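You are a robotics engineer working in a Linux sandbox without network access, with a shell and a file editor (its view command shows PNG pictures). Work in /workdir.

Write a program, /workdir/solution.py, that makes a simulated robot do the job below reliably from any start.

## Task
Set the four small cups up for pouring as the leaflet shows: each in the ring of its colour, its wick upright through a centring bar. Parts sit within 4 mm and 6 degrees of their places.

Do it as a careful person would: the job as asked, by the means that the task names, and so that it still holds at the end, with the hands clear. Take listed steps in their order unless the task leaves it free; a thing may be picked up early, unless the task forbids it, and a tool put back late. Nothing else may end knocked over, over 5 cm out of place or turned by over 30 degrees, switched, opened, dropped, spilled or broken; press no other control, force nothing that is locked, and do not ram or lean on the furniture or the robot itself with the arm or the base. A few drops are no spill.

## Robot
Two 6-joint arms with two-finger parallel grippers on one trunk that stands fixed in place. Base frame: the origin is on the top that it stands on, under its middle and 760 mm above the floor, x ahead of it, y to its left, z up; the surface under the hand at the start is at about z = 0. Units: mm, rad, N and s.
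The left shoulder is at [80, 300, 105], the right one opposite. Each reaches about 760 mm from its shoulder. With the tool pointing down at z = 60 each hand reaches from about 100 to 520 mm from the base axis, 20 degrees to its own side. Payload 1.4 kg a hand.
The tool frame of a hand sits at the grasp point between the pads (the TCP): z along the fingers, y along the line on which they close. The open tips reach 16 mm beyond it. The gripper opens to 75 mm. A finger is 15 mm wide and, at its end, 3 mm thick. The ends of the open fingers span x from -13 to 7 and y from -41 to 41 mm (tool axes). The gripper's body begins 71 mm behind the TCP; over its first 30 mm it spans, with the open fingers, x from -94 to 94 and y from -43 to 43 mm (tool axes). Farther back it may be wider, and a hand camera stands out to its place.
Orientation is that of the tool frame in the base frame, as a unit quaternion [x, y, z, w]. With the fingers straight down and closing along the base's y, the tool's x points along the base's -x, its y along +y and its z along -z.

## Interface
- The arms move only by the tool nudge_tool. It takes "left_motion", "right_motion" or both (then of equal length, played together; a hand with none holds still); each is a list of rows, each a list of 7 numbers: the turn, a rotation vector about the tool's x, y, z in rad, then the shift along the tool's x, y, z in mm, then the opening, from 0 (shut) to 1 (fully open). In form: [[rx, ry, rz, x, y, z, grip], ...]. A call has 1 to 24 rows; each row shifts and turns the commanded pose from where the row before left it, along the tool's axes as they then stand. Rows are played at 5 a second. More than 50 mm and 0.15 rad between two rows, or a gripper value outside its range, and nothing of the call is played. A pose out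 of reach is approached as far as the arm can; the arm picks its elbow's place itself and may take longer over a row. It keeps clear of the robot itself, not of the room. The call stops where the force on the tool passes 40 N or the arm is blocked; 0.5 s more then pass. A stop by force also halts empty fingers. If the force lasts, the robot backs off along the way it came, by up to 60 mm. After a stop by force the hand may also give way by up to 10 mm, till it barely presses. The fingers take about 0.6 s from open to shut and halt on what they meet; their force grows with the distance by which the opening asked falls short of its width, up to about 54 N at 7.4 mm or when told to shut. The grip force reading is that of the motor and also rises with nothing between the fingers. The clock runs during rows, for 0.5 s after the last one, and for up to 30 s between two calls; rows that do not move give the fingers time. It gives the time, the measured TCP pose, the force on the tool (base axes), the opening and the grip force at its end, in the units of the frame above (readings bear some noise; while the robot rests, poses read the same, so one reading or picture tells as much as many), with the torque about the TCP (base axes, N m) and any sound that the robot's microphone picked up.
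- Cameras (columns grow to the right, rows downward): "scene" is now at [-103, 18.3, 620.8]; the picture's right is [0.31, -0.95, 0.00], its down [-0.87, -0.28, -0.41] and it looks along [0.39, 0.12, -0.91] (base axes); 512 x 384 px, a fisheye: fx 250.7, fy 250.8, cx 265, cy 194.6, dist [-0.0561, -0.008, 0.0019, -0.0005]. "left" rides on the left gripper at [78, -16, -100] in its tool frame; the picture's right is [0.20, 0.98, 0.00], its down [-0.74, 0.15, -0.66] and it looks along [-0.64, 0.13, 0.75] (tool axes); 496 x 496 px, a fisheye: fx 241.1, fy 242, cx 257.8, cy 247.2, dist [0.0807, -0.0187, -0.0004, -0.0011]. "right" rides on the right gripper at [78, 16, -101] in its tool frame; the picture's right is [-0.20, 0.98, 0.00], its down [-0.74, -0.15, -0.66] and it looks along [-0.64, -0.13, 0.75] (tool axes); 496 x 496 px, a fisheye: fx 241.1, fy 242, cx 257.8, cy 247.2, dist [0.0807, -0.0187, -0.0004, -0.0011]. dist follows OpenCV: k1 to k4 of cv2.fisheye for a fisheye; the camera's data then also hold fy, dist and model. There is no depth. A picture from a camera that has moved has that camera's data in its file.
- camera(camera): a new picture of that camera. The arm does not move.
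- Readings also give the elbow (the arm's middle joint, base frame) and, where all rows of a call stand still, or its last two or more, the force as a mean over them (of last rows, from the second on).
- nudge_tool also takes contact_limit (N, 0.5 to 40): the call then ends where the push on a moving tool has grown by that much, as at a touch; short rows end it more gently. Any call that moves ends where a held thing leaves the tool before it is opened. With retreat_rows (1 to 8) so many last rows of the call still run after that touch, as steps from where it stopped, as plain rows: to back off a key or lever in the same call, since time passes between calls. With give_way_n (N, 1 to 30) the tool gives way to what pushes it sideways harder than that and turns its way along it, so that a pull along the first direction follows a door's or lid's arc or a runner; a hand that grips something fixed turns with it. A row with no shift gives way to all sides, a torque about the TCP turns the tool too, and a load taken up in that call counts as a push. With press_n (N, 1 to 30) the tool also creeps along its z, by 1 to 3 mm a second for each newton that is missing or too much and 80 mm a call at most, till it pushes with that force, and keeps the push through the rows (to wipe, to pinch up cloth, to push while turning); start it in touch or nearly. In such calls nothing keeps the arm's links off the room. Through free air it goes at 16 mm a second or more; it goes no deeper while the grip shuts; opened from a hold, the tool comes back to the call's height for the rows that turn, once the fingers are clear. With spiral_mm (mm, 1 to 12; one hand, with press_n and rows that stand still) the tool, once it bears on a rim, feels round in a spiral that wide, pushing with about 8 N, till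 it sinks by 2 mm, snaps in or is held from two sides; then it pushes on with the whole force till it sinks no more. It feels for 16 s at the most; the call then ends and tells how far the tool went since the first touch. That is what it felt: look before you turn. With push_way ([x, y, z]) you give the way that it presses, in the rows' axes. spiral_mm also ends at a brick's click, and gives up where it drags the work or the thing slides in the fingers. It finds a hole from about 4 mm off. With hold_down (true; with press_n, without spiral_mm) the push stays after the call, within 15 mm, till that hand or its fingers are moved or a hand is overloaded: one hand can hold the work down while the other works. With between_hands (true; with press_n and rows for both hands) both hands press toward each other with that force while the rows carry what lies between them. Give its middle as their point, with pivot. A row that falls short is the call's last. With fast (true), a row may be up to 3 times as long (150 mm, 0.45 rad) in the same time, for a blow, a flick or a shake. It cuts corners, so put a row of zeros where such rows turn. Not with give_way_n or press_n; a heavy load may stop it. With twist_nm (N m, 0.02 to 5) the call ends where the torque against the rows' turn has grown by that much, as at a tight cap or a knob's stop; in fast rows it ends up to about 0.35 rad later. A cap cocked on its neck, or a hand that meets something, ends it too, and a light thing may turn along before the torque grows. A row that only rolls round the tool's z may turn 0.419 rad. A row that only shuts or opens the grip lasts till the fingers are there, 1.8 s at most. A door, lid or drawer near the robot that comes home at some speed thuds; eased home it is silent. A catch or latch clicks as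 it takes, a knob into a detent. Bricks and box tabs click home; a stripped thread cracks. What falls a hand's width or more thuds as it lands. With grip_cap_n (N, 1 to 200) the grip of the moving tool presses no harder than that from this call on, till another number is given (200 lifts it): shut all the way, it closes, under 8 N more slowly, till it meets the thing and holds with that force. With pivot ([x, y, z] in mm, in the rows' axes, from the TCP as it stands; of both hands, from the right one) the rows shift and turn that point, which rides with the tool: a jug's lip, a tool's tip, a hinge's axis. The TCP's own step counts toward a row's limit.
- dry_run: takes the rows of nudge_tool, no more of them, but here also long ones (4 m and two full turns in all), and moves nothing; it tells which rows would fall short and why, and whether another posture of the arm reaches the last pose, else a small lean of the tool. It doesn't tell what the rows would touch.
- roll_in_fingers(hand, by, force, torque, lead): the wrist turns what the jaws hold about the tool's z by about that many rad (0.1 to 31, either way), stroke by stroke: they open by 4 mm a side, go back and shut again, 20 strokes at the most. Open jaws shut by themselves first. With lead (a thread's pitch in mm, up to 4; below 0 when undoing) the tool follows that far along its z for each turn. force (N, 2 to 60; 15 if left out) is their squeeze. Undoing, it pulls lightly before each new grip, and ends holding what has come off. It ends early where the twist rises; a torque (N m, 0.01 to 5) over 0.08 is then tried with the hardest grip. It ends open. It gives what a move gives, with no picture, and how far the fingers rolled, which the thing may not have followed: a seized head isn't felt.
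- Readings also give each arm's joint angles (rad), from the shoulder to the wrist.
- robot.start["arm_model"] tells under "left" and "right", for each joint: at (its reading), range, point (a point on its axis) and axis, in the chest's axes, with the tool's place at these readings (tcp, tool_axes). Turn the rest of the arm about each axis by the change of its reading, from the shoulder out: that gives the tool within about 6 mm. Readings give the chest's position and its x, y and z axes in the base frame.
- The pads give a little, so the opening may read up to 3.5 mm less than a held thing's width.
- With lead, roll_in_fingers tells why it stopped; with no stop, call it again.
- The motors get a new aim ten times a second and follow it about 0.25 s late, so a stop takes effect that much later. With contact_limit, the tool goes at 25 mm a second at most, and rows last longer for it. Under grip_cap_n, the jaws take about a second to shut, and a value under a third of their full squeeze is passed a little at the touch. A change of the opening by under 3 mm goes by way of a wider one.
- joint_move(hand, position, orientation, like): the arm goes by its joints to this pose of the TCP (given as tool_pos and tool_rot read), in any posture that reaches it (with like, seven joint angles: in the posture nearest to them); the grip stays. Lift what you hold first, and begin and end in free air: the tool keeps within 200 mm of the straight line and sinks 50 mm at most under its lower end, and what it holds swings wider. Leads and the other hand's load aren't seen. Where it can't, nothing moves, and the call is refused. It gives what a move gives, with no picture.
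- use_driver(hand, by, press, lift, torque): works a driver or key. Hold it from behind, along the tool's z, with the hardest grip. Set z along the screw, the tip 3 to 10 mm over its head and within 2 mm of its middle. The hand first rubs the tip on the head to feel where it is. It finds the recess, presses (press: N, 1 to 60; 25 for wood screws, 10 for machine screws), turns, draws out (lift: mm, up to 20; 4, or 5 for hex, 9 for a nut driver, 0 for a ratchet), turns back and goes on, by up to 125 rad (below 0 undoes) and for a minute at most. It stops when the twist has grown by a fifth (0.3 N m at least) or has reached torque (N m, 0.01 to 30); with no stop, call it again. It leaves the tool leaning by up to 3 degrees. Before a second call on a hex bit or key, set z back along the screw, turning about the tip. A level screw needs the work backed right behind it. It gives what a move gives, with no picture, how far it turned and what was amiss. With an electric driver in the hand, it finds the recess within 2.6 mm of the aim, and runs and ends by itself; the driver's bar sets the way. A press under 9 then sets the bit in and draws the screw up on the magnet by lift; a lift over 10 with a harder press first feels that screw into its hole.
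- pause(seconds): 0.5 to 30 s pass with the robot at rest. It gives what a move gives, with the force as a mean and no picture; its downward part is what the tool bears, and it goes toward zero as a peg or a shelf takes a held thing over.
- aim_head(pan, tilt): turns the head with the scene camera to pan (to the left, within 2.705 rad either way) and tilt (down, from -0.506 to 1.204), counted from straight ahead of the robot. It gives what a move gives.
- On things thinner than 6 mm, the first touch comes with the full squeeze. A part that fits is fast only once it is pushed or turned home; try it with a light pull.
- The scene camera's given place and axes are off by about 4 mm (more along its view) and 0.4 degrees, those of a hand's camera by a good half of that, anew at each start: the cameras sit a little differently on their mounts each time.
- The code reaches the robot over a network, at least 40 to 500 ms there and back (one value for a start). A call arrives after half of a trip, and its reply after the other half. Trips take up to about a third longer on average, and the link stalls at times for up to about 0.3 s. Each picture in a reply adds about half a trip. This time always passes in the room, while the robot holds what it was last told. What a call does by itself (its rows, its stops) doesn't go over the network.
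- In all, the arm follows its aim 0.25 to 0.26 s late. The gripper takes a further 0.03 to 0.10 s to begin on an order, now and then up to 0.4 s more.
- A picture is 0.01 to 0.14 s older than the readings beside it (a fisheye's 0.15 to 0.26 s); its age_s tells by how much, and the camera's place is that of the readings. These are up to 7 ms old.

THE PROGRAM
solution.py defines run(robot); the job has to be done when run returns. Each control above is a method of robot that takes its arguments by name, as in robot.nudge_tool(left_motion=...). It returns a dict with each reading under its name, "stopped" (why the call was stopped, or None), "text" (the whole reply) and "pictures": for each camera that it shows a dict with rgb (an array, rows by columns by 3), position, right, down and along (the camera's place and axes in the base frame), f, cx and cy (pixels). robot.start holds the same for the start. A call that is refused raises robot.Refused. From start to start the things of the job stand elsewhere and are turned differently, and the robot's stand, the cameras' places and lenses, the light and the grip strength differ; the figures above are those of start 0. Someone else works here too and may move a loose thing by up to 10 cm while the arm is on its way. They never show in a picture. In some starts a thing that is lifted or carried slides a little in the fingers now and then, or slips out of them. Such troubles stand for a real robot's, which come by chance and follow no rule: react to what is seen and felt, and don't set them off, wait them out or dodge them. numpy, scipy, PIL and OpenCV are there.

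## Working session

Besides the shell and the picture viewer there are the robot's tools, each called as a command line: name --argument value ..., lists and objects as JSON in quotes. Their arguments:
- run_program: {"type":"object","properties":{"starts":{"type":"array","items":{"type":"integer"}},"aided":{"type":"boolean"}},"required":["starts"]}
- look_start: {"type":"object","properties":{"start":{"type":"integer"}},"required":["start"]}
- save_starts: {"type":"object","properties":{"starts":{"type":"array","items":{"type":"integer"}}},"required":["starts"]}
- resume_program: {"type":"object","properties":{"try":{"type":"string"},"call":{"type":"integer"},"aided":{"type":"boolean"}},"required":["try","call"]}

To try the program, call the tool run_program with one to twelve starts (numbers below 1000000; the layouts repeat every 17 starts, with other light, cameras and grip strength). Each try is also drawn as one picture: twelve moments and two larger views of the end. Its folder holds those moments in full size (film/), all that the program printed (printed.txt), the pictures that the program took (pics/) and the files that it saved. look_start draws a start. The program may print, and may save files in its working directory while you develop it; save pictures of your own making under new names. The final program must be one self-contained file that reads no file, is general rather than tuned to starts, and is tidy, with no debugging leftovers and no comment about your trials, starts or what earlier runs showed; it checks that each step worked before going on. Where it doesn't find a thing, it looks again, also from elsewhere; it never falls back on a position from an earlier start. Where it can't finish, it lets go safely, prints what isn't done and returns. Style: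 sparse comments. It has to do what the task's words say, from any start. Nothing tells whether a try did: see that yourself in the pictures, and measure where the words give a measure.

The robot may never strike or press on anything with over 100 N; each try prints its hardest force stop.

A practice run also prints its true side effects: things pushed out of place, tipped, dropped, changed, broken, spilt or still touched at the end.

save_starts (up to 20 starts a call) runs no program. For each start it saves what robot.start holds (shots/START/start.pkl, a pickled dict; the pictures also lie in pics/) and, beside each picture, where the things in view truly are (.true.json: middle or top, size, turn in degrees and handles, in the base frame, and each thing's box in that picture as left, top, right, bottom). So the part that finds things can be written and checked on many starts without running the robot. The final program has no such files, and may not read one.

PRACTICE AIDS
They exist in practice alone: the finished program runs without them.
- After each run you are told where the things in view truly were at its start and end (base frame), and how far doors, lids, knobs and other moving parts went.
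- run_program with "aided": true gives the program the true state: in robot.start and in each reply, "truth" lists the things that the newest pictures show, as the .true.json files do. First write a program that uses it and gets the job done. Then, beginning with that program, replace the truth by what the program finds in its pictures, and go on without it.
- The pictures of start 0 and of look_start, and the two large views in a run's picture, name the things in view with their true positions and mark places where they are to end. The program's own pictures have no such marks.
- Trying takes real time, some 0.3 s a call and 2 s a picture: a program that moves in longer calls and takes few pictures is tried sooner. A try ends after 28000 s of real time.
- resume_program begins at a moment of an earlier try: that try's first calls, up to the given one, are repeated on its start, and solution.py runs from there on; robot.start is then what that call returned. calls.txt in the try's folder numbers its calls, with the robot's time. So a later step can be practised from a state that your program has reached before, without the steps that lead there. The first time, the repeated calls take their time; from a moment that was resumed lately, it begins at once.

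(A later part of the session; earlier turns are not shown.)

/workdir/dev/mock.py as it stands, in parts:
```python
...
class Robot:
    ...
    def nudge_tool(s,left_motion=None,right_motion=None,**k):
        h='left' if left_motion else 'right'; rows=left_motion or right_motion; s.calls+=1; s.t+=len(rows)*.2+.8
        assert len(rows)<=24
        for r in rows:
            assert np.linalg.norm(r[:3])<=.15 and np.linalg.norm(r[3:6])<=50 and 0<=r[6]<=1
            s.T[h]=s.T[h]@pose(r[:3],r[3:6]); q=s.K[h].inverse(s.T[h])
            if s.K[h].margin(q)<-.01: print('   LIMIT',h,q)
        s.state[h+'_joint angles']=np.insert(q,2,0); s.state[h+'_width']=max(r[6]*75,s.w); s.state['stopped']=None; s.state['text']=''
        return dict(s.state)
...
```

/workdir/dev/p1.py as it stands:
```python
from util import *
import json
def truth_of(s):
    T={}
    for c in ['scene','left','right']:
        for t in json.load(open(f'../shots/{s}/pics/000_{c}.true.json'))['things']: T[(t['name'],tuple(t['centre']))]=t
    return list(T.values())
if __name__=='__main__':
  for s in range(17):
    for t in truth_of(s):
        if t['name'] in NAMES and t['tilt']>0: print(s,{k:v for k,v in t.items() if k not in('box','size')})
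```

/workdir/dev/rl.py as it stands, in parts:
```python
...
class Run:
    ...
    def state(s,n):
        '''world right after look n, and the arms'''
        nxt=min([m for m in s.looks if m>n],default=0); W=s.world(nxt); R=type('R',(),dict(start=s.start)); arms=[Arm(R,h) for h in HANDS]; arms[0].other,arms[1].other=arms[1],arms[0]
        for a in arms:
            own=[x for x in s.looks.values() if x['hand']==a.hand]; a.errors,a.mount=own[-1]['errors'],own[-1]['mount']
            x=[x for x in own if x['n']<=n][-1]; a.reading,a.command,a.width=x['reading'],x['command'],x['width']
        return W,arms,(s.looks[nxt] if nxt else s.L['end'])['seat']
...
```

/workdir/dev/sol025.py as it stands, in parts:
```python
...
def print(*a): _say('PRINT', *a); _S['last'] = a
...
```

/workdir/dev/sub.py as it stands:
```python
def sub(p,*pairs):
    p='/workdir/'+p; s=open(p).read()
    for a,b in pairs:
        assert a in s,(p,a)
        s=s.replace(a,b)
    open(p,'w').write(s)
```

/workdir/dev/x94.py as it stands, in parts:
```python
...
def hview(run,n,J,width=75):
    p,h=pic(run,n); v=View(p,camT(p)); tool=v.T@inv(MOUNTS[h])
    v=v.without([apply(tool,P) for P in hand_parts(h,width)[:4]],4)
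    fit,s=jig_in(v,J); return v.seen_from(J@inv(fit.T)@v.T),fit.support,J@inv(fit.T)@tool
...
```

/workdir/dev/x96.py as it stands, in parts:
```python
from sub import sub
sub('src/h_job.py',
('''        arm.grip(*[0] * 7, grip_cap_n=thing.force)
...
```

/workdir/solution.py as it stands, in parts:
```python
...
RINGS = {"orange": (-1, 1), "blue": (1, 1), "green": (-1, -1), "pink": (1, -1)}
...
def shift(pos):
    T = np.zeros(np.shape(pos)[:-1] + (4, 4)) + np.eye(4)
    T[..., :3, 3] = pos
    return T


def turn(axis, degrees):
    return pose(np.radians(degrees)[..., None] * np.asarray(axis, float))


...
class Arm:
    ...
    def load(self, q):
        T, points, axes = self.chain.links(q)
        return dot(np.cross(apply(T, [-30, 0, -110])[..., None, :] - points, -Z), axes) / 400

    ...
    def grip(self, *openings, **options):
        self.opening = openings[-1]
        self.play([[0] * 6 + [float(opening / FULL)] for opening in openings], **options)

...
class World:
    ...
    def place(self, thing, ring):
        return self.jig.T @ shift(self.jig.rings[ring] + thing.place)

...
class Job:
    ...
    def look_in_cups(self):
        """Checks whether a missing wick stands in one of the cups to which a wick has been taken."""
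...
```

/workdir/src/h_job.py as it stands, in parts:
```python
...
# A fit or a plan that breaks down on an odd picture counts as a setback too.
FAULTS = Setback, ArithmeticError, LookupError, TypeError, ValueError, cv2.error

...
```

View /workdir/dev/m.png

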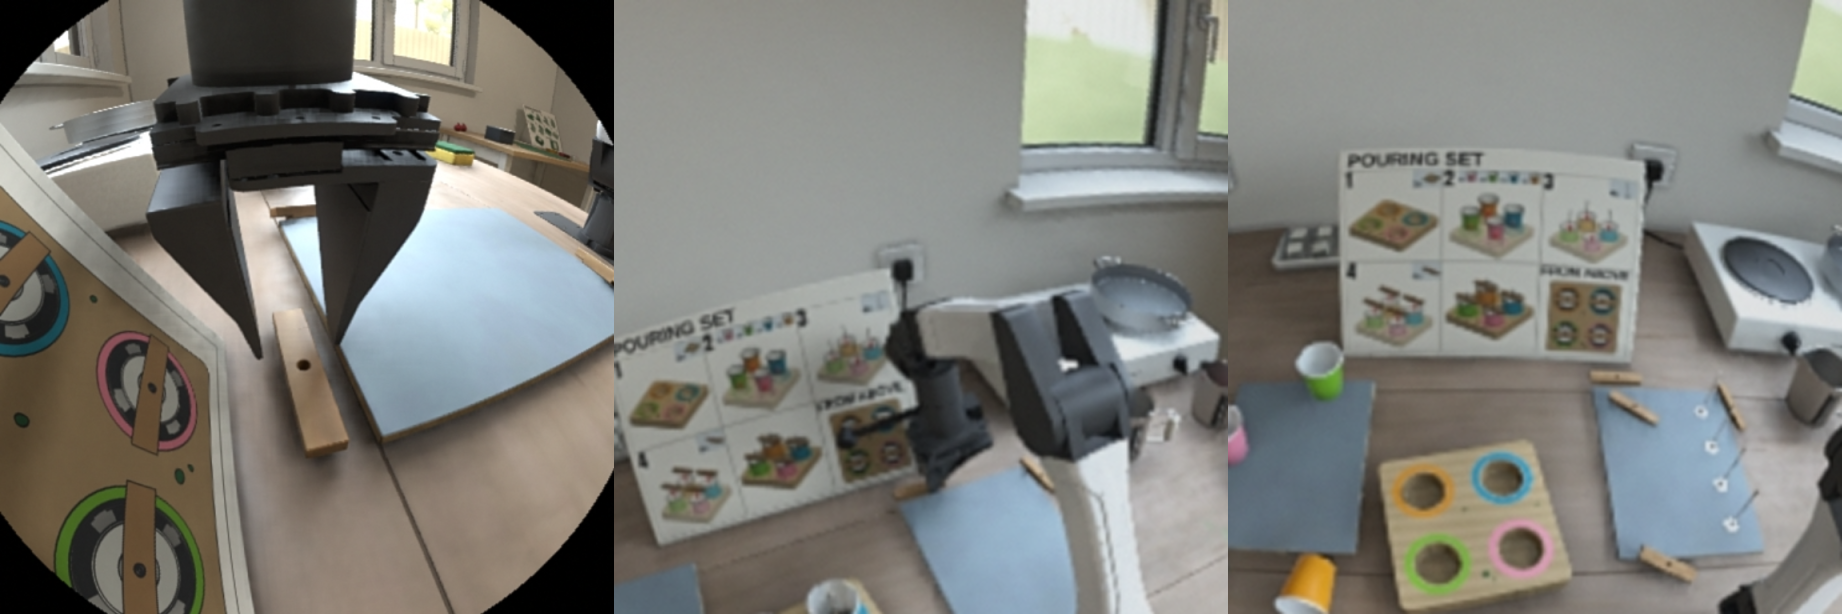

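```bash
cd /workdir/dev; sed -n 40,90p mock.py; cat > x97.py <<'EOF'
from x94 import *
start=pickle.load(open('../shots/8/start.pkl','rb')); R=type('R',(),dict(start=start))
run='027_start348'; J=shift([249,105,28])@turn(Z,-75)
job=Job(R); W=job.world; W.jig.T=J
for c in W.cups: c.ring=c.colour; c.T=W.place(c,c.ring); c.sure=True
for w,r in zip(W.wicks,RINGS): w.T=W.place(w,r); w.ring=r; w.sure=True
w=W.wicks[1]; w.ring=None; w.sure=False; w.T=shift([300,-200,9]); job.served={'blue','pink',None}
seq=iter((388,370,372,360,291,288))
def look():
    n=next(seq); print('look',n); v=hview(run,n,W.jig.T)[0]; return v,v
job.busy.look=look; job.go_round=lambda *a:None
job.look_in_cups(); print(w.sure,w.ring,w.centre)
a=job.arms[1]; a.opening=0
for a.width,a.squeeze in ((.8,0),(1.1,.1),(0.1,10.6),(1.3,7.2),(50,.6),(15,9)): print(a.width,a.squeeze,a.holds)
EOF
timeout 200 python x97.py; timeout 200 python mock.py 5 2>&1 | tail -3; awk 'length($0) > 120 { print FILENAME":"FNR": "$0 }' ../solution.py; diff solution_027.py ../solution.py
```

```text
    for c in (y+58,y+565):
        if not any(abs(T[1,3]-c)<100 for T in B): B.append(shift([310,c,9]))
    for T in B: b=Board(); b.T=T; W.boards.append(b)
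    if scene is not None:
        World.map0(W,scene)
        for cup in W.cups: W.search0(cup,scene.without([W.jig.outline]),AHEAD,700)
    cups=[t for t in L if NAMES.get(t['name']) is Cup]; rest=[]
    for t in cups:
        m=[c for c in W.cups if c.sure and np.linalg.norm(c.centre-t['centre'])<25]
        if m: m[0].T=shift(t['centre']-m[0].centre)@m[0].T
        else: rest.append(t)
    for c,t in zip([c for c in W.cups if not c.sure],rest): c.T=shift(t['centre'])@turn(Y,t['tilt'])@shift(-c.middle); c.sure=True
    for k,w in enumerate(W.wicks): w.T=shift([*wk[k]['centre'][:2],9] if k<len(wk) else [220+60*k,y,9]); w.sure=True
    for b,t in zip(W.bars,[t for t in L if 'bar' in t['name'] and 'board' not in t['name']]):
        c=[shift(t['centre'])@turn(Z,t['yaw'])@turn(a,t['tilt'])@shift(-5.5*Z) for a in ((X,) if t['tilt']>80 else (Y,-Y))]
        c=[(abs((W.settler(b)(T)-T)[2,3]),T) for T in c]; b.T=min(c,key=lambda x:x[0])[1]; b.sure=True
    for t in W.loose:
        if t.T is None: print('missing',t.name); t.T=shift([300,y+100,9]); t.sure=True
    if scene is not None: World.map0(W,scene)
    return V()
def calibrate_(s):
    for a in s.arms:
        q=s.viewpoints(a,np.tile(s.world.jig.centre,(2500,1)),400); print(' viewpoints',a.hand,len(q),np.ptp(q,axis=0))
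        for k in range(3): s.travel(a,a.chain.forward(q[k]))
World.search0=World.search; World.map0=World.map_clutter; World.map_clutter=lambda *a:0
Job.survey=survey; Job.calibrate=calibrate_; Job.feel=lambda *a:True
World.track=World.level=World.track_jig=World.refresh=lambda *a:True
def judge(s,t,ring,views):
    if len(views)>=t.sides:
        t.ring=ring
        if t.sides>1: print('      views',[(round(angle(v.eye-t.centre-31*Z,Z)),round(heading(v.eye-t.centre)),round(np.linalg.norm(v.eye-t.centre))) for v in views])
    return bool(t.ring)
World.judge=judge
class V:
    T=np.eye(4)
    def __init__(s,eye=None): s.eye=eye
    def without(s,*a): return s
    def seen_from(s,*a): return s
Arm.look=lambda s:(s.robot.camera(s.hand),V((s.tool@s.mount)[:3,3]))[1:]*2
r0=Job.recover
def recover(s):
    s.n=getattr(s,"n",0)+1
    if s.n>6: raise SystemExit
    r0(s)
Job.recover=recover
f0,d0,a0=Job.fetch,Job.deliver,Job.approach
def desc(a,T):
    q,m=a.solve(T); r=T[:3,3]-a.chain.base
    return f'{a.hand[0]} {T[:3,3].round()} r{np.hypot(*r[:2]):.0f} lean{angle(T[:3,2],-Z):.0f} j6 {np.degrees(q[4]):.0f} j7 {np.degrees(q[5]):.0f} m{m:.2f}'
def fetch(s,planner,plan):
    t=planner.thing; s.robot.w={Cup:47,Wick:2,Bar:15}[type(t)]
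look 388
look 370
True blue [305.51  70.07  56.02]
0.8 0 False
1.1 0.1 False
0.1 10.6 False
1.3 7.2 True
50 0.6 True
15 9 True
    world.level(view, view.on_level(view.middle, 0))
                      ^^^^^^^^^^^^^
AttributeError: 'V' object has no attribute 'on_level'
759c759
<         self.width = reply[self.hand + "_width"]
---
>         self.width, self.squeeze = reply[self.hand + "_width"], reply[self.hand + "_gripper_force"]
787c787,788
<         return self.width > self.opening + 0.7
---
>         """Empty fingers may stick a little short of shut, but then they don't squeeze."""
>         return self.width > self.opening + (0.7 if self.squeeze > 3 else 3)
1450c1451
<         self.doubted = set()
---
>         self.doubted, self.served = set(), set()
1748,1749c1749,1751
<         arm.grip(*[0] * 7, grip_cap_n=thing.force)
<         if not arm.holds:
---
>         with suppress(Setback):
>             arm.grip(*[0] * 7, grip_cap_n=thing.force)
>         if arm.adrift or not arm.holds:
1793a1796,1797
>         if thing in world.wicks:
>             self.served.add(planner.ring)
1842c1846
<         """Checks whether a wick that went missing on the jig stands in a cup after all."""
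---
>         """Checks whether a missing wick stands in one of the cups to which a wick has been taken."""
1845,1848c1849,1856
<             near = [wick for wick in world.wicks if wick.T is not None and world.off_place(wick, ring) < 55]
<             if near and world.seated(ring) and not any(wick.sure or wick.ring for wick in near):
<                 near[0].T = world.place(near[0], ring)
<                 self.confirm({near[0]: ring}, False)
---
>             wicks = sorted((wick for wick in world.wicks if wick.T is not None), key=lambda w: world.off_place(w, ring))
>             lost = [wick for wick in wicks if not (wick.sure or wick.ring)]
>             filled = any(world.off_place(wick, ring) < 55 for wick in wicks if wick not in lost)
>             if lost and ring in self.served and world.seated(ring) and not filled:
>                 wick, last = lost[0], lost[0].T
>                 wick.T = world.place(wick, ring)
>                 if not (self.confirm({wick: ring}, False) or wick.sure):
>                     wick.T = last
1884,1885c1892,1894
<                 if ring and world.off_place(thing, ring) < 25:
<                     if angle(thing.T[:3, 2], Z) < 30 and (self.confirm({thing: ring}, False) or not thing.sure):
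---
>                 if ring and world.off_place(thing, ring) < CUP_MOUTH:
>                     promising = thing in world.wicks or angle(thing.T[:3, 2], Z) < 30
>                     if promising and (self.confirm({thing: ring}, False) or not thing.sure):
```

```bash
cd /workdir/dev; cat > x98.py <<'EOF'
from sub import sub
sub('src/h_job.py',
('''        with suppress(Setback):
            arm.grip(*[0] * 7, grip_cap_n=thing.force)
        if arm.adrift or not arm.holds:
''','''        try:
            arm.grip(*[0] * 7, grip_cap_n=thing.force)
            missed = not arm.holds
        except Setback:
            missed = True
        if missed:
'''),
('FAULTS = Setback, ArithmeticError, LookupError,','FAULTS = Setback, ArithmeticError, AttributeError, LookupError,'))
sub('dev/mock.py',("s.state['stopped']=None;","s.state[h+'_gripper_force']=12; s.state['stopped']=None;"))
EOF
python x98.py; cd ..; ./build.sh final; cd dev; timeout 200 python mock.py 5 2>&1 | tail -3; awk 'length($0) > 120 { print FILENAME":"FNR": "$0 }' ../solution.py
```

```text
 bar   ->bl tilt  0 c 0.6 r [ 477. -232.   20.] r423 lean15 j6 75 j7 -77 m0.44 => FINAL c0.2 r [276.  66.  88.] r425 lean15 j6 82 j7 -32 m0.38
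all cups, wicks and bars are in place
sim 487s calls 187 pics 81 cpu 36
```

run_program --starts '[357,359,361,363,364,365,366,367,368,370,371,373]' --aided false

```text
start 357: the program ran to its end; ended at 1278 s after 653 calls; force stops 0; side effects: none; picture: runs/030_start357/film.png
truly, at the start (base frame, mm): pouring jig middle [256.0, 93.0, 14.0], turned -91.0 degrees; small casting cup middle [201.0, 283.0, 40.0], turned 160.0 degrees; short waxed wick middle [220.0, -198.0, 52.0], turned -90.0 degrees; wick centring bar middle [197.0, -121.0, 15.0], turned -139.0 degrees; small casting cup middle [207.0, 380.0, 40.0], turned 94.0 degrees; short waxed wick middle [280.0, -198.0, 52.0], turned -90.0 degrees; wick centring bar middle [340.0, -70.0, 15.0], turned -179.0 degrees; small casting cup middle [322.0, 265.0, 40.0], turned -161.0 degrees; short waxed wick middle [340.0, -198.0, 52.0], turned -90.0 degrees; wick centring bar middle [421.0, 75.0, 6.0], turned 63.0 degrees; small casting cup middle [477.0, 359.0, 35.0], turned -140.0 degrees; short waxed wick middle [400.0, -198.0, 52.0], turned -90.0 degrees; wick centring bar middle [420.0, -135.0, 15.0], turned 58.0 degrees; steel wax pitcher middle [413.0, -426.0, 48.0], turned 60.0 degrees; casting cup board middle [309.0, 345.0, 5.0], turned -96.0 degrees; left hot plate heat dial middle [523.0, -395.0, 43.0], turned to 210.0 degrees (shut 210.0, open 0.0)
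truly, at the end (base frame, mm): pouring jig middle [256.0, 93.0, 14.0], turned -91.0 degrees; small casting cup middle [304.0, 139.0, 41.0], turned 117.0 degrees; short waxed wick middle [211.0, 141.0, 57.0], turned -26.0 degrees; wick centring bar middle [208.0, 46.0, 75.0], turned -92.0 degrees; small casting cup middle [303.0, 44.0, 41.0], turned -1.0 degrees; short waxed wick middle [302.0, 140.0, 57.0], turned -47.0 degrees; wick centring bar middle [304.0, 141.0, 77.0], turned 90.0 degrees; small casting cup middle [210.0, 140.0, 41.0], turned 165.0 degrees; short waxed wick middle [209.0, 47.0, 57.0], turned -47.0 degrees; wick centring bar middle [210.0, 140.0, 75.0], turned 88.0 degrees; small casting cup middle [208.0, 47.0, 41.0], turned -108.0 degrees; wick centring bar middle [305.0, 44.0, 75.0], turned 89.0 degrees; sponge middle [25.0, -530.0, 16.0]; candle snuffer middle [58.0, -670.0, 15.0], turned 174.0 degrees; trivet middle [250.0, -610.0, 9.0], turned -85.0 degrees; craft stick middle [382.0, 565.0, 1.0], turned -66.0 degrees
truly, parts that move: left hot plate heat dial turns from 210 (shut) to 0 (open) degrees: 210 at the start, 210 to 210 on the way, 210 at the end; kitchen scale tare button slides from 0 (shut) to 2 (open) mm: -0 at the start, -0 to -0 on the way, -0 at the end
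the jig is not where it was
the green cup is not where it was
all cups, wicks and bars are in place

start 359: the program ran to its end; ended at 791 s after 401 calls; force stops 0; side effects: none; picture: runs/030_start359/film.png
truly, at the start (base frame, mm): pouring jig middle [237.0, 119.0, 14.0], turned -96.0 degrees; small casting cup middle [173.0, 321.0, 40.0], turned -33.0 degrees; wick centring bar middle [65.0, -103.0, 6.0], turned 67.0 degrees; small casting cup middle [193.0, 444.0, 40.0], turned 110.0 degrees; short waxed wick middle [280.0, -198.0, 52.0], turned -90.0 degrees; wick centring bar middle [202.0, -79.0, 15.0], turned 18.0 degrees; small casting cup middle [329.0, 369.0, 40.0], turned -50.0 degrees; short waxed wick middle [340.0, -198.0, 52.0], turned -90.0 degrees; wick centring bar middle [506.0, -221.0, 6.0], turned -24.0 degrees; small casting cup middle [474.0, 455.0, 25.0], turned -85.0 degrees; short waxed wick middle [400.0, -198.0, 52.0], turned -90.0 degrees; wick centring bar middle [430.0, -141.0, 15.0], turned -21.0 degrees; steel wax pitcher middle [413.0, -426.0, 48.0], turned 60.0 degrees; casting cup board middle [296.0, 377.0, 5.0], turned -87.0 degrees; wick bar board middle [310.0, -140.0, 5.0], turned -90.0 degrees; wicking leaflet middle [579.0, 124.0, 133.0], turned -87.0 degrees
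truly, at the end (base frame, mm): pouring jig middle [237.0, 119.0, 14.0], turned -96.0 degrees; small casting cup middle [288.0, 161.0, 41.0], turned -165.0 degrees; short waxed wick middle [195.0, 172.0, 57.0], turned -35.0 degrees; wick centring bar middle [185.0, 76.0, 75.0], turned 84.0 degrees; small casting cup middle [279.0, 67.0, 41.0], turned 3.0 degrees; short waxed wick middle [289.0, 160.0, 57.0], turned -51.0 degrees; wick centring bar middle [194.0, 170.0, 75.0], turned 85.0 degrees; small casting cup middle [194.0, 170.0, 41.0], turned -108.0 degrees; short waxed wick middle [186.0, 77.0, 57.0], turned -37.0 degrees; wick centring bar middle [280.0, 69.0, 77.0], turned 85.0 degrees; small casting cup middle [185.0, 77.0, 41.0], turned -140.0 degrees; short waxed wick middle [280.0, 67.0, 57.0], turned -47.0 degrees; wick centring bar middle [288.0, 161.0, 75.0], turned 85.0 degrees; sponge middle [25.0, -530.0, 16.0]; candle snuffer middle [58.0, -670.0, 15.0], turned 174.0 degrees; trivet middle [250.0, -610.0, 9.0], turned -85.0 degrees
truly, parts that move: left hot plate heat dial turns from 210 (shut) to 0 (open) degrees: 210 at the start, 210 to 210 on the way, 210 at the end; kitchen scale tare button slides from 0 (shut) to 2 (open) mm: -0 at the start, -0 to -0 on the way, -0 at the end
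all cups, wicks and bars are in place

start 361: the program ran to its end; ended at 971 s after 427 calls; force stops 0; side effects: pitcher spare was pushed out of place; picture: runs/030_start361/film.png
truly, at the start (base frame, mm): pouring jig middle [241.0, -212.0, 14.0], turned -87.0 degrees; small casting cup middle [212.0, 12.0, 40.0], turned 38.0 degrees; short waxed wick middle [220.0, -498.0, 52.0], turned -90.0 degrees; wick centring bar middle [68.0, -514.0, 6.0], turned -56.0 degrees; small casting cup middle [244.0, 146.0, 40.0], turned 76.0 degrees; short waxed wick middle [280.0, -498.0, 52.0], turned -90.0 degrees; wick centring bar middle [174.0, -461.0, 13.0], turned 4.0 degrees; small casting cup middle [459.0, 78.0, 36.0], turned 29.0 degrees; short waxed wick middle [340.0, -498.0, 52.0], turned -90.0 degrees; wick centring bar middle [323.0, -554.0, 8.0], turned -7.0 degrees; small casting cup middle [407.0, 234.0, 26.0], turned -4.0 degrees; wick centring bar middle [494.0, -504.0, 6.0], turned -55.0 degrees; craft stick middle [382.0, 265.0, 1.0], turned -66.0 degrees; craft stick middle [337.0, 297.0, 1.0], turned -81.0 degrees; craft stick middle [312.0, 269.0, 1.0], turned -88.0 degrees; craft stick middle [297.0, 291.0, 1.0], turned -90.0 degrees
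truly, at the end (base frame, mm): pouring jig middle [241.0, -212.0, 14.0], turned -87.0 degrees; small casting cup middle [286.0, -162.0, 41.0], turned 8.0 degrees; short waxed wick middle [191.0, -168.0, 57.0], turned 8.0 degrees; wick centring bar middle [198.0, -263.0, 75.0], turned 93.0 degrees; small casting cup middle [291.0, -257.0, 41.0], turned 9.0 degrees; short waxed wick middle [284.0, -164.0, 57.0], turned -9.0 degrees; wick centring bar middle [193.0, -167.0, 75.0], turned 93.0 degrees; small casting cup middle [191.0, -167.0, 41.0], turned -27.0 degrees; short waxed wick middle [196.0, -263.0, 57.0], turned -71.0 degrees; wick centring bar middle [284.0, -162.0, 75.0], turned 94.0 degrees; small casting cup middle [198.0, -262.0, 41.0], turned 102.0 degrees; short waxed wick middle [291.0, -256.0, 57.0], turned -48.0 degrees; wick centring bar middle [293.0, -255.0, 77.0], turned 90.0 degrees; kitchen scale middle [50.0, 630.0, 9.0], turned -90.0 degrees; kitchen scale tare button middle [-36.0, 575.0, 19.0], slid to -0.0 (shut 0.0, open 2.0); sponge middle [25.0, -830.0, 16.0]
truly, parts that move: kitchen scale tare button slides from 0 (shut) to 2 (open) mm: -0 at the start, -0 to -0 on the way, -0 at the end; left hot plate heat dial turns from 210 (shut) to 0 (open) degrees: 210 at the start, 210 to 210 on the way, 210 at the end
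all cups, wicks and bars are in place

start 363: the program ran to its end; ended at 948 s after 465 calls; force stops 0; side effects: none; picture: runs/030_start363/film.png
truly, at the start (base frame, mm): pouring jig middle [216.0, -165.0, 14.0], turned -84.0 degrees; small casting cup middle [427.0, 56.0, 40.0], turned 173.0 degrees; short waxed wick middle [216.0, -490.0, 52.0], turned -91.0 degrees; wick centring bar middle [27.0, -463.0, 6.0], turned 101.0 degrees; small casting cup middle [146.0, -7.0, 25.0], turned -82.0 degrees; short waxed wick middle [276.0, -492.0, 52.0], turned -91.0 degrees; wick centring bar middle [328.0, -412.0, 15.0], turned -13.0 degrees; small casting cup middle [264.0, 135.0, 40.0], turned 144.0 degrees; short waxed wick middle [336.0, -493.0, 52.0], turned -91.0 degrees; wick centring bar middle [510.0, -418.0, 6.0], turned 153.0 degrees; small casting cup middle [415.0, 147.0, 40.0], turned -77.0 degrees; wick centring bar middle [405.0, -415.0, 15.0], turned -82.0 degrees; craft stick middle [382.0, 265.0, 1.0], turned -66.0 degrees; craft stick middle [337.0, 297.0, 1.0], turned -81.0 degrees; craft stick middle [312.0, 269.0, 1.0], turned -88.0 degrees; craft stick middle [297.0, 291.0, 1.0], turned -90.0 degrees
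truly, at the end (base frame, mm): pouring jig middle [216.0, -165.0, 14.0], turned -84.0 degrees; small casting cup middle [259.0, -113.0, 41.0], turned -177.0 degrees; short waxed wick middle [165.0, -123.0, 57.0], turned 6.0 degrees; wick centring bar middle [175.0, -217.0, 75.0], turned -85.0 degrees; small casting cup middle [268.0, -208.0, 41.0], turned 174.0 degrees; short waxed wick middle [258.0, -115.0, 57.0], turned -10.0 degrees; wick centring bar middle [164.0, -124.0, 76.0], turned 96.0 degrees; small casting cup middle [165.0, -123.0, 41.0], turned 118.0 degrees; short waxed wick middle [174.0, -217.0, 57.0], turned -51.0 degrees; wick centring bar middle [268.0, -207.0, 75.0], turned -85.0 degrees; small casting cup middle [174.0, -217.0, 41.0], turned -126.0 degrees; short waxed wick middle [267.0, -207.0, 57.0], turned -39.0 degrees; wick centring bar middle [259.0, -113.0, 75.0], turned 96.0 degrees; kitchen scale tare button middle [-36.0, 575.0, 19.0], slid to -0.0 (shut 0.0, open 2.0); kitchen scale middle [50.0, 630.0, 9.0], turned -90.0 degrees; wick bar board middle [307.0, -435.0, 5.0], turned -91.0 degrees
truly, parts that move: kitchen scale tare button slides from 0 (shut) to 2 (open) mm: -0 at the start, -0 to -0 on the way, -0 at the end
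the orange cup is not where it was
the orange cup is not where it was
all cups, wicks and bars are in place

start 364: the program ran to its end; ended at 894 s after 384 calls; force stops 0; side effects: none; picture: runs/030_start364/film.png
truly, at the start (base frame, mm): pouring jig middle [268.0, -169.0, 14.0], turned -87.0 degrees; small casting cup middle [273.0, 65.0, 40.0], turned -82.0 degrees; short waxed wick middle [220.0, -498.0, 52.0], turned -90.0 degrees; wick centring bar middle [39.0, -496.0, 6.0], turned -46.0 degrees; small casting cup middle [187.0, 207.0, 25.0], turned 174.0 degrees; short waxed wick middle [280.0, -498.0, 52.0], turned -90.0 degrees; wick centring bar middle [177.0, -420.0, 14.0], turned -148.0 degrees; small casting cup middle [389.0, -10.0, 40.0], turned 65.0 degrees; wick centring bar middle [395.0, -415.0, 15.0], turned 143.0 degrees; small casting cup middle [366.0, 131.0, 40.0], turned 171.0 degrees; wick centring bar middle [489.0, -443.0, 6.0], turned 136.0 degrees; craft stick middle [382.0, 265.0, 1.0], turned -66.0 degrees; craft stick middle [337.0, 297.0, 1.0], turned -81.0 degrees; craft stick middle [312.0, 269.0, 1.0], turned -88.0 degrees; craft stick middle [297.0, 291.0, 1.0], turned -90.0 degrees; steel wax pitcher middle [527.0, 306.0, 48.0], turned 10.0 degrees
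truly, at the end (base frame, mm): pouring jig middle [268.0, -169.0, 14.0], turned -87.0 degrees; small casting cup middle [314.0, -120.0, 41.0], turned -103.0 degrees; short waxed wick middle [219.0, -125.0, 57.0], turned 4.0 degrees; wick centring bar middle [225.0, -218.0, 75.0], turned 93.0 degrees; small casting cup middle [318.0, -215.0, 41.0], turned 7.0 degrees; short waxed wick middle [223.0, -218.0, 57.0], turned -21.0 degrees; wick centring bar middle [220.0, -125.0, 75.0], turned -87.0 degrees; small casting cup middle [220.0, -125.0, 41.0], turned 33.0 degrees; short waxed wick middle [312.0, -121.0, 57.0], turned -26.0 degrees; wick centring bar middle [313.0, -121.0, 75.0], turned -87.0 degrees; small casting cup middle [224.0, -218.0, 41.0], turned 121.0 degrees; wick centring bar middle [318.0, -214.0, 75.0], turned -87.0 degrees; kitchen scale middle [50.0, 630.0, 9.0], turned -90.0 degrees; kitchen scale tare button middle [-36.0, 575.0, 19.0], slid to -0.0 (shut 0.0, open 2.0); wick bar board middle [310.0, -440.0, 5.0], turned -90.0 degrees; sponge middle [25.0, -830.0, 16.0]
truly, parts that move: kitchen scale tare button slides from 0 (shut) to 2 (open) mm: -0 at the start, -0 to -0 on the way, -0 at the end; left hot plate heat dial turns from 210 (shut) to 0 (open) degrees: 210 at the start, 210 to 210 on the way, 210 at the end
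all cups, wicks and bars are in place

start 365: the program ran to its end; ended at 1040 s after 426 calls; force stops 0; side effects: none; picture: runs/030_start365/film.png
truly, at the start (base frame, mm): pouring jig middle [249.0, 105.0, 14.0], turned -75.0 degrees; small casting cup middle [301.0, 317.0, 40.0], turned 163.0 degrees; wick centring bar middle [187.0, -174.0, 15.0], turned 82.0 degrees; small casting cup middle [174.0, 447.0, 40.0], turned 11.0 degrees; short waxed wick middle [282.0, -235.0, 52.0], turned -85.0 degrees; wick centring bar middle [308.0, -92.0, 15.0], turned -22.0 degrees; small casting cup middle [403.0, 349.0, 40.0], turned -13.0 degrees; short waxed wick middle [342.0, -230.0, 52.0], turned -85.0 degrees; wick centring bar middle [347.0, -153.0, 15.0], turned -158.0 degrees; small casting cup middle [408.0, 443.0, 40.0], turned -150.0 degrees; short waxed wick middle [402.0, -224.0, 52.0], turned -85.0 degrees; wick centring bar middle [468.0, -269.0, 6.0], turned 46.0 degrees; steel wax pitcher middle [413.0, -426.0, 48.0], turned 60.0 degrees; casting cup board middle [292.0, 382.0, 5.0], turned -91.0 degrees; wick bar board middle [307.0, -175.0, 5.0], turned -85.0 degrees; wicking leaflet middle [570.0, 136.0, 133.0], turned -91.0 degrees
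truly, at the end (base frame, mm): pouring jig middle [249.0, 105.0, 14.0], turned -75.0 degrees; small casting cup middle [283.0, 163.0, 41.0], turned 116.0 degrees; short waxed wick middle [191.0, 139.0, 57.0], turned -11.0 degrees; wick centring bar middle [308.0, 71.0, 76.0], turned 104.0 degrees; small casting cup middle [307.0, 72.0, 41.0], turned -82.0 degrees; short waxed wick middle [307.0, 71.0, 57.0], turned -35.0 degrees; wick centring bar middle [192.0, 139.0, 75.0], turned -74.0 degrees; small casting cup middle [192.0, 139.0, 41.0], turned -101.0 degrees; short waxed wick middle [282.0, 163.0, 57.0], turned -45.0 degrees; wick centring bar middle [283.0, 165.0, 77.0], turned -77.0 degrees; small casting cup middle [216.0, 48.0, 41.0], turned 131.0 degrees; short waxed wick middle [216.0, 46.0, 57.0], turned -34.0 degrees; wick centring bar middle [217.0, 45.0, 77.0], turned 105.0 degrees; sponge middle [25.0, -530.0, 16.0]; candle snuffer middle [58.0, -670.0, 15.0], turned 174.0 degrees; trivet middle [250.0, -610.0, 9.0], turned -85.0 degrees
truly, parts that move: left hot plate heat dial turns from 210 (shut) to 0 (open) degrees: 210 at the start, 210 to 210 on the way, 210 at the end; kitchen scale tare button slides from 0 (shut) to 2 (open) mm: -0 at the start, -0 to -0 on the way, -0 at the end
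all cups, wicks and bars are in place

start 366: the program ran to its end; ended at 938 s after 427 calls; force stops 0; side effects: none; picture: runs/030_start366/film.png
truly, at the start (base frame, mm): pouring jig middle [260.0, -174.0, 14.0], turned -96.0 degrees; small casting cup middle [172.0, -9.0, 40.0], turned -85.0 degrees; short waxed wick middle [220.0, -498.0, 52.0], turned -90.0 degrees; wick centring bar middle [81.0, -547.0, 6.0], turned 76.0 degrees; small casting cup middle [222.0, 118.0, 40.0], turned -95.0 degrees; short waxed wick middle [280.0, -498.0, 52.0], turned -90.0 degrees; wick centring bar middle [387.0, -461.0, 15.0], turned -179.0 degrees; small casting cup middle [380.0, 42.0, 40.0], turned -32.0 degrees; wick centring bar middle [438.0, -365.0, 15.0], turned 83.0 degrees; small casting cup middle [329.0, 215.0, 25.0], turned -156.0 degrees; wick centring bar middle [490.0, -552.0, 6.0], turned 4.0 degrees; craft stick middle [382.0, 265.0, 1.0], turned -66.0 degrees; craft stick middle [337.0, 297.0, 1.0], turned -81.0 degrees; craft stick middle [312.0, 269.0, 1.0], turned -88.0 degrees; craft stick middle [297.0, 291.0, 1.0], turned -90.0 degrees; steel wax pitcher middle [527.0, 306.0, 48.0], turned 10.0 degrees
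truly, at the end (base frame, mm): pouring jig middle [260.0, -174.0, 14.0], turned -96.0 degrees; small casting cup middle [312.0, -131.0, 41.0], turned -127.0 degrees; short waxed wick middle [218.0, -122.0, 57.0], turned 7.0 degrees; wick centring bar middle [210.0, -217.0, 75.0], turned -96.0 degrees; small casting cup middle [303.0, -225.0, 41.0], turned -154.0 degrees; short waxed wick middle [209.0, -218.0, 57.0], turned -41.0 degrees; wick centring bar middle [311.0, -133.0, 77.0], turned -96.0 degrees; small casting cup middle [219.0, -122.0, 41.0], turned -42.0 degrees; short waxed wick middle [311.0, -131.0, 57.0], turned -21.0 degrees; wick centring bar middle [219.0, -123.0, 77.0], turned 84.0 degrees; small casting cup middle [210.0, -216.0, 41.0], turned 142.0 degrees; wick centring bar middle [302.0, -225.0, 75.0], turned 85.0 degrees; kitchen scale tare button middle [-36.0, 575.0, 19.0], slid to -0.0 (shut 0.0, open 2.0); kitchen scale middle [50.0, 630.0, 9.0], turned -90.0 degrees; wick bar board middle [310.0, -440.0, 5.0], turned -90.0 degrees; sponge middle [25.0, -830.0, 16.0]
truly, parts that move: kitchen scale tare button slides from 0 (shut) to 2 (open) mm: -0 at the start, -0 to -0 on the way, -0 at the end; left hot plate heat dial turns from 210 (shut) to 0 (open) degrees: 210 at the start, 210 to 210 on the way, 210 at the end
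all cups, wicks and bars are in place

start 367: the program ran to its end; ended at 927 s after 463 calls; force stops 0; side effects: none; picture: runs/030_start367/film.png
truly, at the start (base frame, mm): pouring jig middle [219.0, 129.0, 14.0], turned -105.0 degrees; small casting cup middle [252.0, 347.0, 40.0], turned 101.0 degrees; wick centring bar middle [189.0, -130.0, 15.0], turned 175.0 degrees; small casting cup middle [241.0, 461.0, 40.0], turned 21.0 degrees; short waxed wick middle [280.0, -198.0, 52.0], turned -90.0 degrees; wick centring bar middle [306.0, -127.0, 15.0], turned -95.0 degrees; small casting cup middle [393.0, 298.0, 40.0], turned 2.0 degrees; short waxed wick middle [340.0, -198.0, 52.0], turned -90.0 degrees; wick centring bar middle [385.0, -257.0, 8.0], turned 162.0 degrees; small casting cup middle [426.0, 456.0, 40.0], turned 15.0 degrees; short waxed wick middle [400.0, -198.0, 52.0], turned -90.0 degrees; wick centring bar middle [457.0, -53.0, 8.0], turned -86.0 degrees; steel wax pitcher middle [413.0, -426.0, 48.0], turned 60.0 degrees; casting cup board middle [309.0, 366.0, 5.0], turned -90.0 degrees; left hot plate heat dial middle [523.0, -395.0, 43.0], turned to 210.0 degrees (shut 210.0, open 0.0); wick bar board middle [310.0, -140.0, 5.0], turned -90.0 degrees
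truly, at the end (base frame, mm): pouring jig middle [219.0, 129.0, 14.0], turned -105.0 degrees; small casting cup middle [276.0, 162.0, 41.0], turned 63.0 degrees; short waxed wick middle [186.0, 187.0, 57.0], turned -39.0 degrees; wick centring bar middle [187.0, 186.0, 75.0], turned 76.0 degrees; small casting cup middle [253.0, 72.0, 41.0], turned -89.0 degrees; short waxed wick middle [276.0, 164.0, 57.0], turned -57.0 degrees; wick centring bar middle [161.0, 95.0, 75.0], turned -105.0 degrees; small casting cup middle [186.0, 186.0, 41.0], turned -22.0 degrees; short waxed wick middle [252.0, 72.0, 57.0], turned -150.0 degrees; wick centring bar middle [254.0, 72.0, 75.0], turned -104.0 degrees; small casting cup middle [161.0, 95.0, 41.0], turned -61.0 degrees; short waxed wick middle [163.0, 94.0, 57.0], turned -29.0 degrees; wick centring bar middle [276.0, 163.0, 75.0], turned -104.0 degrees; sponge middle [25.0, -530.0, 16.0]; candle snuffer middle [58.0, -670.0, 15.0], turned 174.0 degrees; trivet middle [250.0, -610.0, 9.0], turned -85.0 degrees
truly, parts that move: left hot plate heat dial turns from 210 (shut) to 0 (open) degrees: 210 at the start, 210 to 210 on the way, 210 at the end
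the blue cup is not where it was
the wick is not where it was
all cups, wicks and bars are in place

start 368: the program ran to its end; ended at 1113 s after 457 calls; force stops 0; side effects: none; picture: runs/030_start368/film.png
truly, at the start (base frame, mm): pouring jig middle [247.0, 119.0, 14.0], turned -80.0 degrees; small casting cup middle [267.0, 293.0, 40.0], turned -85.0 degrees; wick centring bar middle [74.0, -117.0, 6.0], turned -88.0 degrees; small casting cup middle [193.0, 421.0, 40.0], turned 127.0 degrees; short waxed wick middle [278.0, -193.0, 52.0], turned -87.0 degrees; wick centring bar middle [273.0, -95.0, 15.0], turned -92.0 degrees; small casting cup middle [489.0, 363.0, 25.0], turned -91.0 degrees; short waxed wick middle [338.0, -189.0, 52.0], turned -87.0 degrees; wick centring bar middle [333.0, -91.0, 15.0], turned -85.0 degrees; small casting cup middle [367.0, 526.0, 25.0], turned 13.0 degrees; short waxed wick middle [398.0, -186.0, 52.0], turned -87.0 degrees; wick centring bar middle [414.0, -106.0, 15.0], turned 6.0 degrees; steel wax pitcher middle [413.0, -426.0, 48.0], turned 60.0 degrees; casting cup board middle [310.0, 370.0, 5.0], turned -90.0 degrees; wick bar board middle [305.0, -133.0, 5.0], turned -87.0 degrees; craft stick middle [382.0, 565.0, 1.0], turned -66.0 degrees
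truly, at the end (base frame, mm): pouring jig middle [247.0, 119.0, 14.0], turned -80.0 degrees; small casting cup middle [286.0, 172.0, 41.0], turned -128.0 degrees; short waxed wick middle [193.0, 157.0, 57.0], turned -38.0 degrees; wick centring bar middle [209.0, 64.0, 75.0], turned -81.0 degrees; small casting cup middle [301.0, 81.0, 41.0], turned 38.0 degrees; short waxed wick middle [208.0, 63.0, 57.0], turned -41.0 degrees; wick centring bar middle [286.0, 172.0, 75.0], turned -83.0 degrees; small casting cup middle [193.0, 158.0, 41.0], turned -138.0 degrees; short waxed wick middle [287.0, 173.0, 57.0], turned -37.0 degrees; wick centring bar middle [193.0, 157.0, 75.0], turned -81.0 degrees; small casting cup middle [209.0, 65.0, 41.0], turned -94.0 degrees; short waxed wick middle [302.0, 80.0, 57.0], turned -52.0 degrees; wick centring bar middle [301.0, 81.0, 75.0], turned 99.0 degrees; sponge middle [25.0, -530.0, 16.0]; candle snuffer middle [58.0, -670.0, 15.0], turned 174.0 degrees; trivet middle [250.0, -610.0, 9.0], turned -85.0 degrees
truly, parts that move: left hot plate heat dial turns from 210 (shut) to 0 (open) degrees: 210 at the start, 210 to 210 on the way, 210 at the end; kitchen scale tare button slides from 0 (shut) to 2 (open) mm: -0 at the start, -0 to -0 on the way, -0 at the end
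all cups, wicks and bars are in place

start 370: the program ran to its end; ended at 1191 s after 513 calls; force stops 0; side effects: none; picture: runs/030_start370/film.png
truly, at the start (base frame, mm): pouring jig middle [223.0, 109.0, 14.0], turned -116.0 degrees; small casting cup middle [301.0, 330.0, 40.0], turned 167.0 degrees; wick centring bar middle [44.0, -153.0, 6.0], turned 1.0 degrees; small casting cup middle [185.0, 447.0, 40.0], turned 28.0 degrees; short waxed wick middle [280.0, -198.0, 52.0], turned -90.0 degrees; wick centring bar middle [344.0, -238.0, 15.0], turned 174.0 degrees; small casting cup middle [161.0, 291.0, 36.0], turned 162.0 degrees; short waxed wick middle [340.0, -198.0, 52.0], turned -90.0 degrees; wick centring bar middle [437.0, -85.0, 15.0], turned -82.0 degrees; small casting cup middle [492.0, 439.0, 25.0], turned 100.0 degrees; short waxed wick middle [400.0, -198.0, 52.0], turned -90.0 degrees; wick centring bar middle [500.0, -153.0, 6.0], turned -121.0 degrees; steel wax pitcher middle [413.0, -426.0, 48.0], turned 60.0 degrees; casting cup board middle [310.0, 370.0, 5.0], turned -90.0 degrees; wick bar board middle [310.0, -140.0, 5.0], turned -90.0 degrees; wicking leaflet middle [589.0, 139.0, 133.0], turned -85.0 degrees
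truly, at the end (base frame, mm): pouring jig middle [223.0, 109.0, 14.0], turned -116.0 degrees; small casting cup middle [287.0, 130.0, 41.0], turned 129.0 degrees; short waxed wick middle [203.0, 170.0, 57.0], turned -19.0 degrees; wick centring bar middle [162.0, 88.0, 75.0], turned 63.0 degrees; small casting cup middle [245.0, 45.0, 41.0], turned -70.0 degrees; short waxed wick middle [163.0, 87.0, 57.0], turned -43.0 degrees; wick centring bar middle [245.0, 45.0, 75.0], turned -117.0 degrees; small casting cup middle [203.0, 171.0, 41.0], turned 128.0 degrees; short waxed wick middle [285.0, 129.0, 57.0], turned -40.0 degrees; wick centring bar middle [202.0, 171.0, 75.0], turned -116.0 degrees; small casting cup middle [161.0, 87.0, 41.0], turned 18.0 degrees; short waxed wick middle [246.0, 44.0, 57.0], turned -33.0 degrees; wick centring bar middle [286.0, 130.0, 75.0], turned -116.0 degrees; sponge middle [25.0, -530.0, 16.0]; candle snuffer middle [58.0, -670.0, 15.0], turned 174.0 degrees; trivet middle [250.0, -610.0, 9.0], turned -85.0 degrees
truly, parts that move: left hot plate heat dial turns from 210 (shut) to 0 (open) degrees: 210 at the start, 210 to 210 on the way, 210 at the end; kitchen scale tare button slides from 0 (shut) to 2 (open) mm: -0 at the start, -0 to -0 on the way, -0 at the end
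the blue cup is not where it was
the blue cup is not where it was
no way to take the green cup
the green cup is not where it was
the green cup is not where it was
no free way for the left arm
all cups, wicks and bars are in place

start 371: the program ran to its end; ended at 1023 s after 454 calls; force stops 0; side effects: none; picture: runs/030_start371/film.png
truly, at the start (base frame, mm): pouring jig middle [230.0, 107.0, 14.0], turned -106.0 degrees; small casting cup middle [237.0, 299.0, 40.0], turned 35.0 degrees; short waxed wick middle [221.0, -187.0, 52.0], turned -94.0 degrees; wick centring bar middle [43.0, -122.0, 6.0], turned 82.0 degrees; small casting cup middle [230.0, 429.0, 40.0], turned 78.0 degrees; short waxed wick middle [281.0, -191.0, 52.0], turned -94.0 degrees; wick centring bar middle [263.0, -83.0, 15.0], turned 142.0 degrees; small casting cup middle [493.0, 431.0, 25.0], turned -87.0 degrees; short waxed wick middle [341.0, -195.0, 52.0], turned -94.0 degrees; wick centring bar middle [437.0, -97.0, 15.0], turned 148.0 degrees; small casting cup middle [328.0, 519.0, 25.0], turned -6.0 degrees; short waxed wick middle [401.0, -198.0, 52.0], turned -94.0 degrees; wick centring bar middle [490.0, -224.0, 6.0], turned -4.0 degrees; steel wax pitcher middle [413.0, -426.0, 48.0], turned 60.0 degrees; casting cup board middle [307.0, 364.0, 5.0], turned -89.0 degrees; left hot plate heat dial middle [523.0, -395.0, 43.0], turned to 210.0 degrees (shut 210.0, open 0.0)
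truly, at the end (base frame, mm): pouring jig middle [230.0, 107.0, 14.0], turned -106.0 degrees; small casting cup middle [289.0, 139.0, 41.0], turned -6.0 degrees; short waxed wick middle [198.0, 166.0, 57.0], turned -43.0 degrees; wick centring bar middle [172.0, 75.0, 75.0], turned 74.0 degrees; small casting cup middle [262.0, 48.0, 41.0], turned -9.0 degrees; short waxed wick middle [289.0, 138.0, 57.0], turned -69.0 degrees; wick centring bar middle [197.0, 165.0, 76.0], turned 73.0 degrees; small casting cup middle [199.0, 165.0, 41.0], turned -84.0 degrees; short waxed wick middle [171.0, 75.0, 57.0], turned -38.0 degrees; wick centring bar middle [290.0, 138.0, 75.0], turned -107.0 degrees; small casting cup middle [173.0, 75.0, 41.0], turned -108.0 degrees; wick centring bar middle [262.0, 48.0, 75.0], turned 74.0 degrees; sponge middle [25.0, -530.0, 16.0]; candle snuffer middle [58.0, -670.0, 15.0], turned 174.0 degrees; trivet middle [250.0, -610.0, 9.0], turned -85.0 degrees; steel wax pitcher middle [399.0, -637.0, 48.0], turned 30.0 degrees
truly, parts that move: left hot plate heat dial turns from 210 (shut) to 0 (open) degrees: 210 at the start, 210 to 210 on the way, 210 at the end; kitchen scale tare button slides from 0 (shut) to 2 (open) mm: -0 at the start, -0 to -0 on the way, -0 at the end
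all cups, wicks and bars are in place

start 373: the program ran to its end; ended at 1522 s after 556 calls; force stops 0; side effects: none; picture: runs/030_start373/film.png
truly, at the start (base frame, mm): pouring jig middle [226.0, -18.0, 14.0], turned -79.0 degrees; small casting cup middle [140.0, 161.0, 25.0], turned -93.0 degrees; short waxed wick middle [220.0, -348.0, 52.0], turned -90.0 degrees; wick centring bar middle [170.0, -249.0, 11.0], turned -114.0 degrees; small casting cup middle [139.0, 296.0, 25.0], turned -94.0 degrees; short waxed wick middle [280.0, -348.0, 52.0], turned -90.0 degrees; wick centring bar middle [408.0, -399.0, 11.0], turned -166.0 degrees; small casting cup middle [436.0, 177.0, 40.0], turned -95.0 degrees; short waxed wick middle [340.0, -348.0, 52.0], turned -90.0 degrees; wick centring bar middle [399.0, -243.0, 15.0], turned 52.0 degrees; small casting cup middle [333.0, 294.0, 40.0], turned -24.0 degrees; short waxed wick middle [400.0, -348.0, 52.0], turned -90.0 degrees; wick centring bar middle [460.0, -230.0, 6.0], turned -92.0 degrees; wick bar board middle [310.0, -290.0, 5.0], turned -90.0 degrees; casting cup board middle [323.0, 213.0, 5.0], turned -91.0 degrees; craft stick middle [382.0, 415.0, 1.0], turned -66.0 degrees
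truly, at the end (base frame, mm): pouring jig middle [226.0, -18.0, 14.0], turned -79.0 degrees; small casting cup middle [264.0, 36.0, 41.0], turned 54.0 degrees; short waxed wick middle [171.0, 20.0, 57.0], turned 16.0 degrees; wick centring bar middle [172.0, 18.0, 77.0], turned -80.0 degrees; small casting cup middle [281.0, -56.0, 41.0], turned -3.0 degrees; short waxed wick middle [264.0, 37.0, 57.0], turned -24.0 degrees; wick centring bar middle [281.0, -55.0, 75.0], turned -79.0 degrees; small casting cup middle [171.0, 19.0, 41.0], turned 155.0 degrees; wick centring bar middle [264.0, 35.0, 75.0], turned 100.0 degrees; small casting cup middle [189.0, -72.0, 41.0], turned -84.0 degrees; short waxed wick middle [282.0, -54.0, 57.0], turned -53.0 degrees; wick centring bar middle [188.0, -73.0, 76.0], turned 101.0 degrees; sponge middle [25.0, -680.0, 16.0]; kitchen scale tare button middle [-36.0, 725.0, 19.0], slid to -0.0 (shut 0.0, open 2.0); craft stick middle [270.0, 435.0, 1.0], turned -92.0 degrees; kitchen scale middle [50.0, 780.0, 9.0], turned -90.0 degrees
truly, parts that move: kitchen scale tare button slides from 0 (shut) to 2 (open) mm: -0 at the start, -0 to -0 on the way, -0 at the end; left hot plate heat dial turns from 210 (shut) to 0 (open) degrees: 210 at the start, 210 to 210 on the way, 210 at the end
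the hand finds no way in
no free way for the left arm
the hand finds no way in
no way to take the blue cup
the blue cup is not where it was
no way to take the bar
all cups, wicks and bars are in place
```

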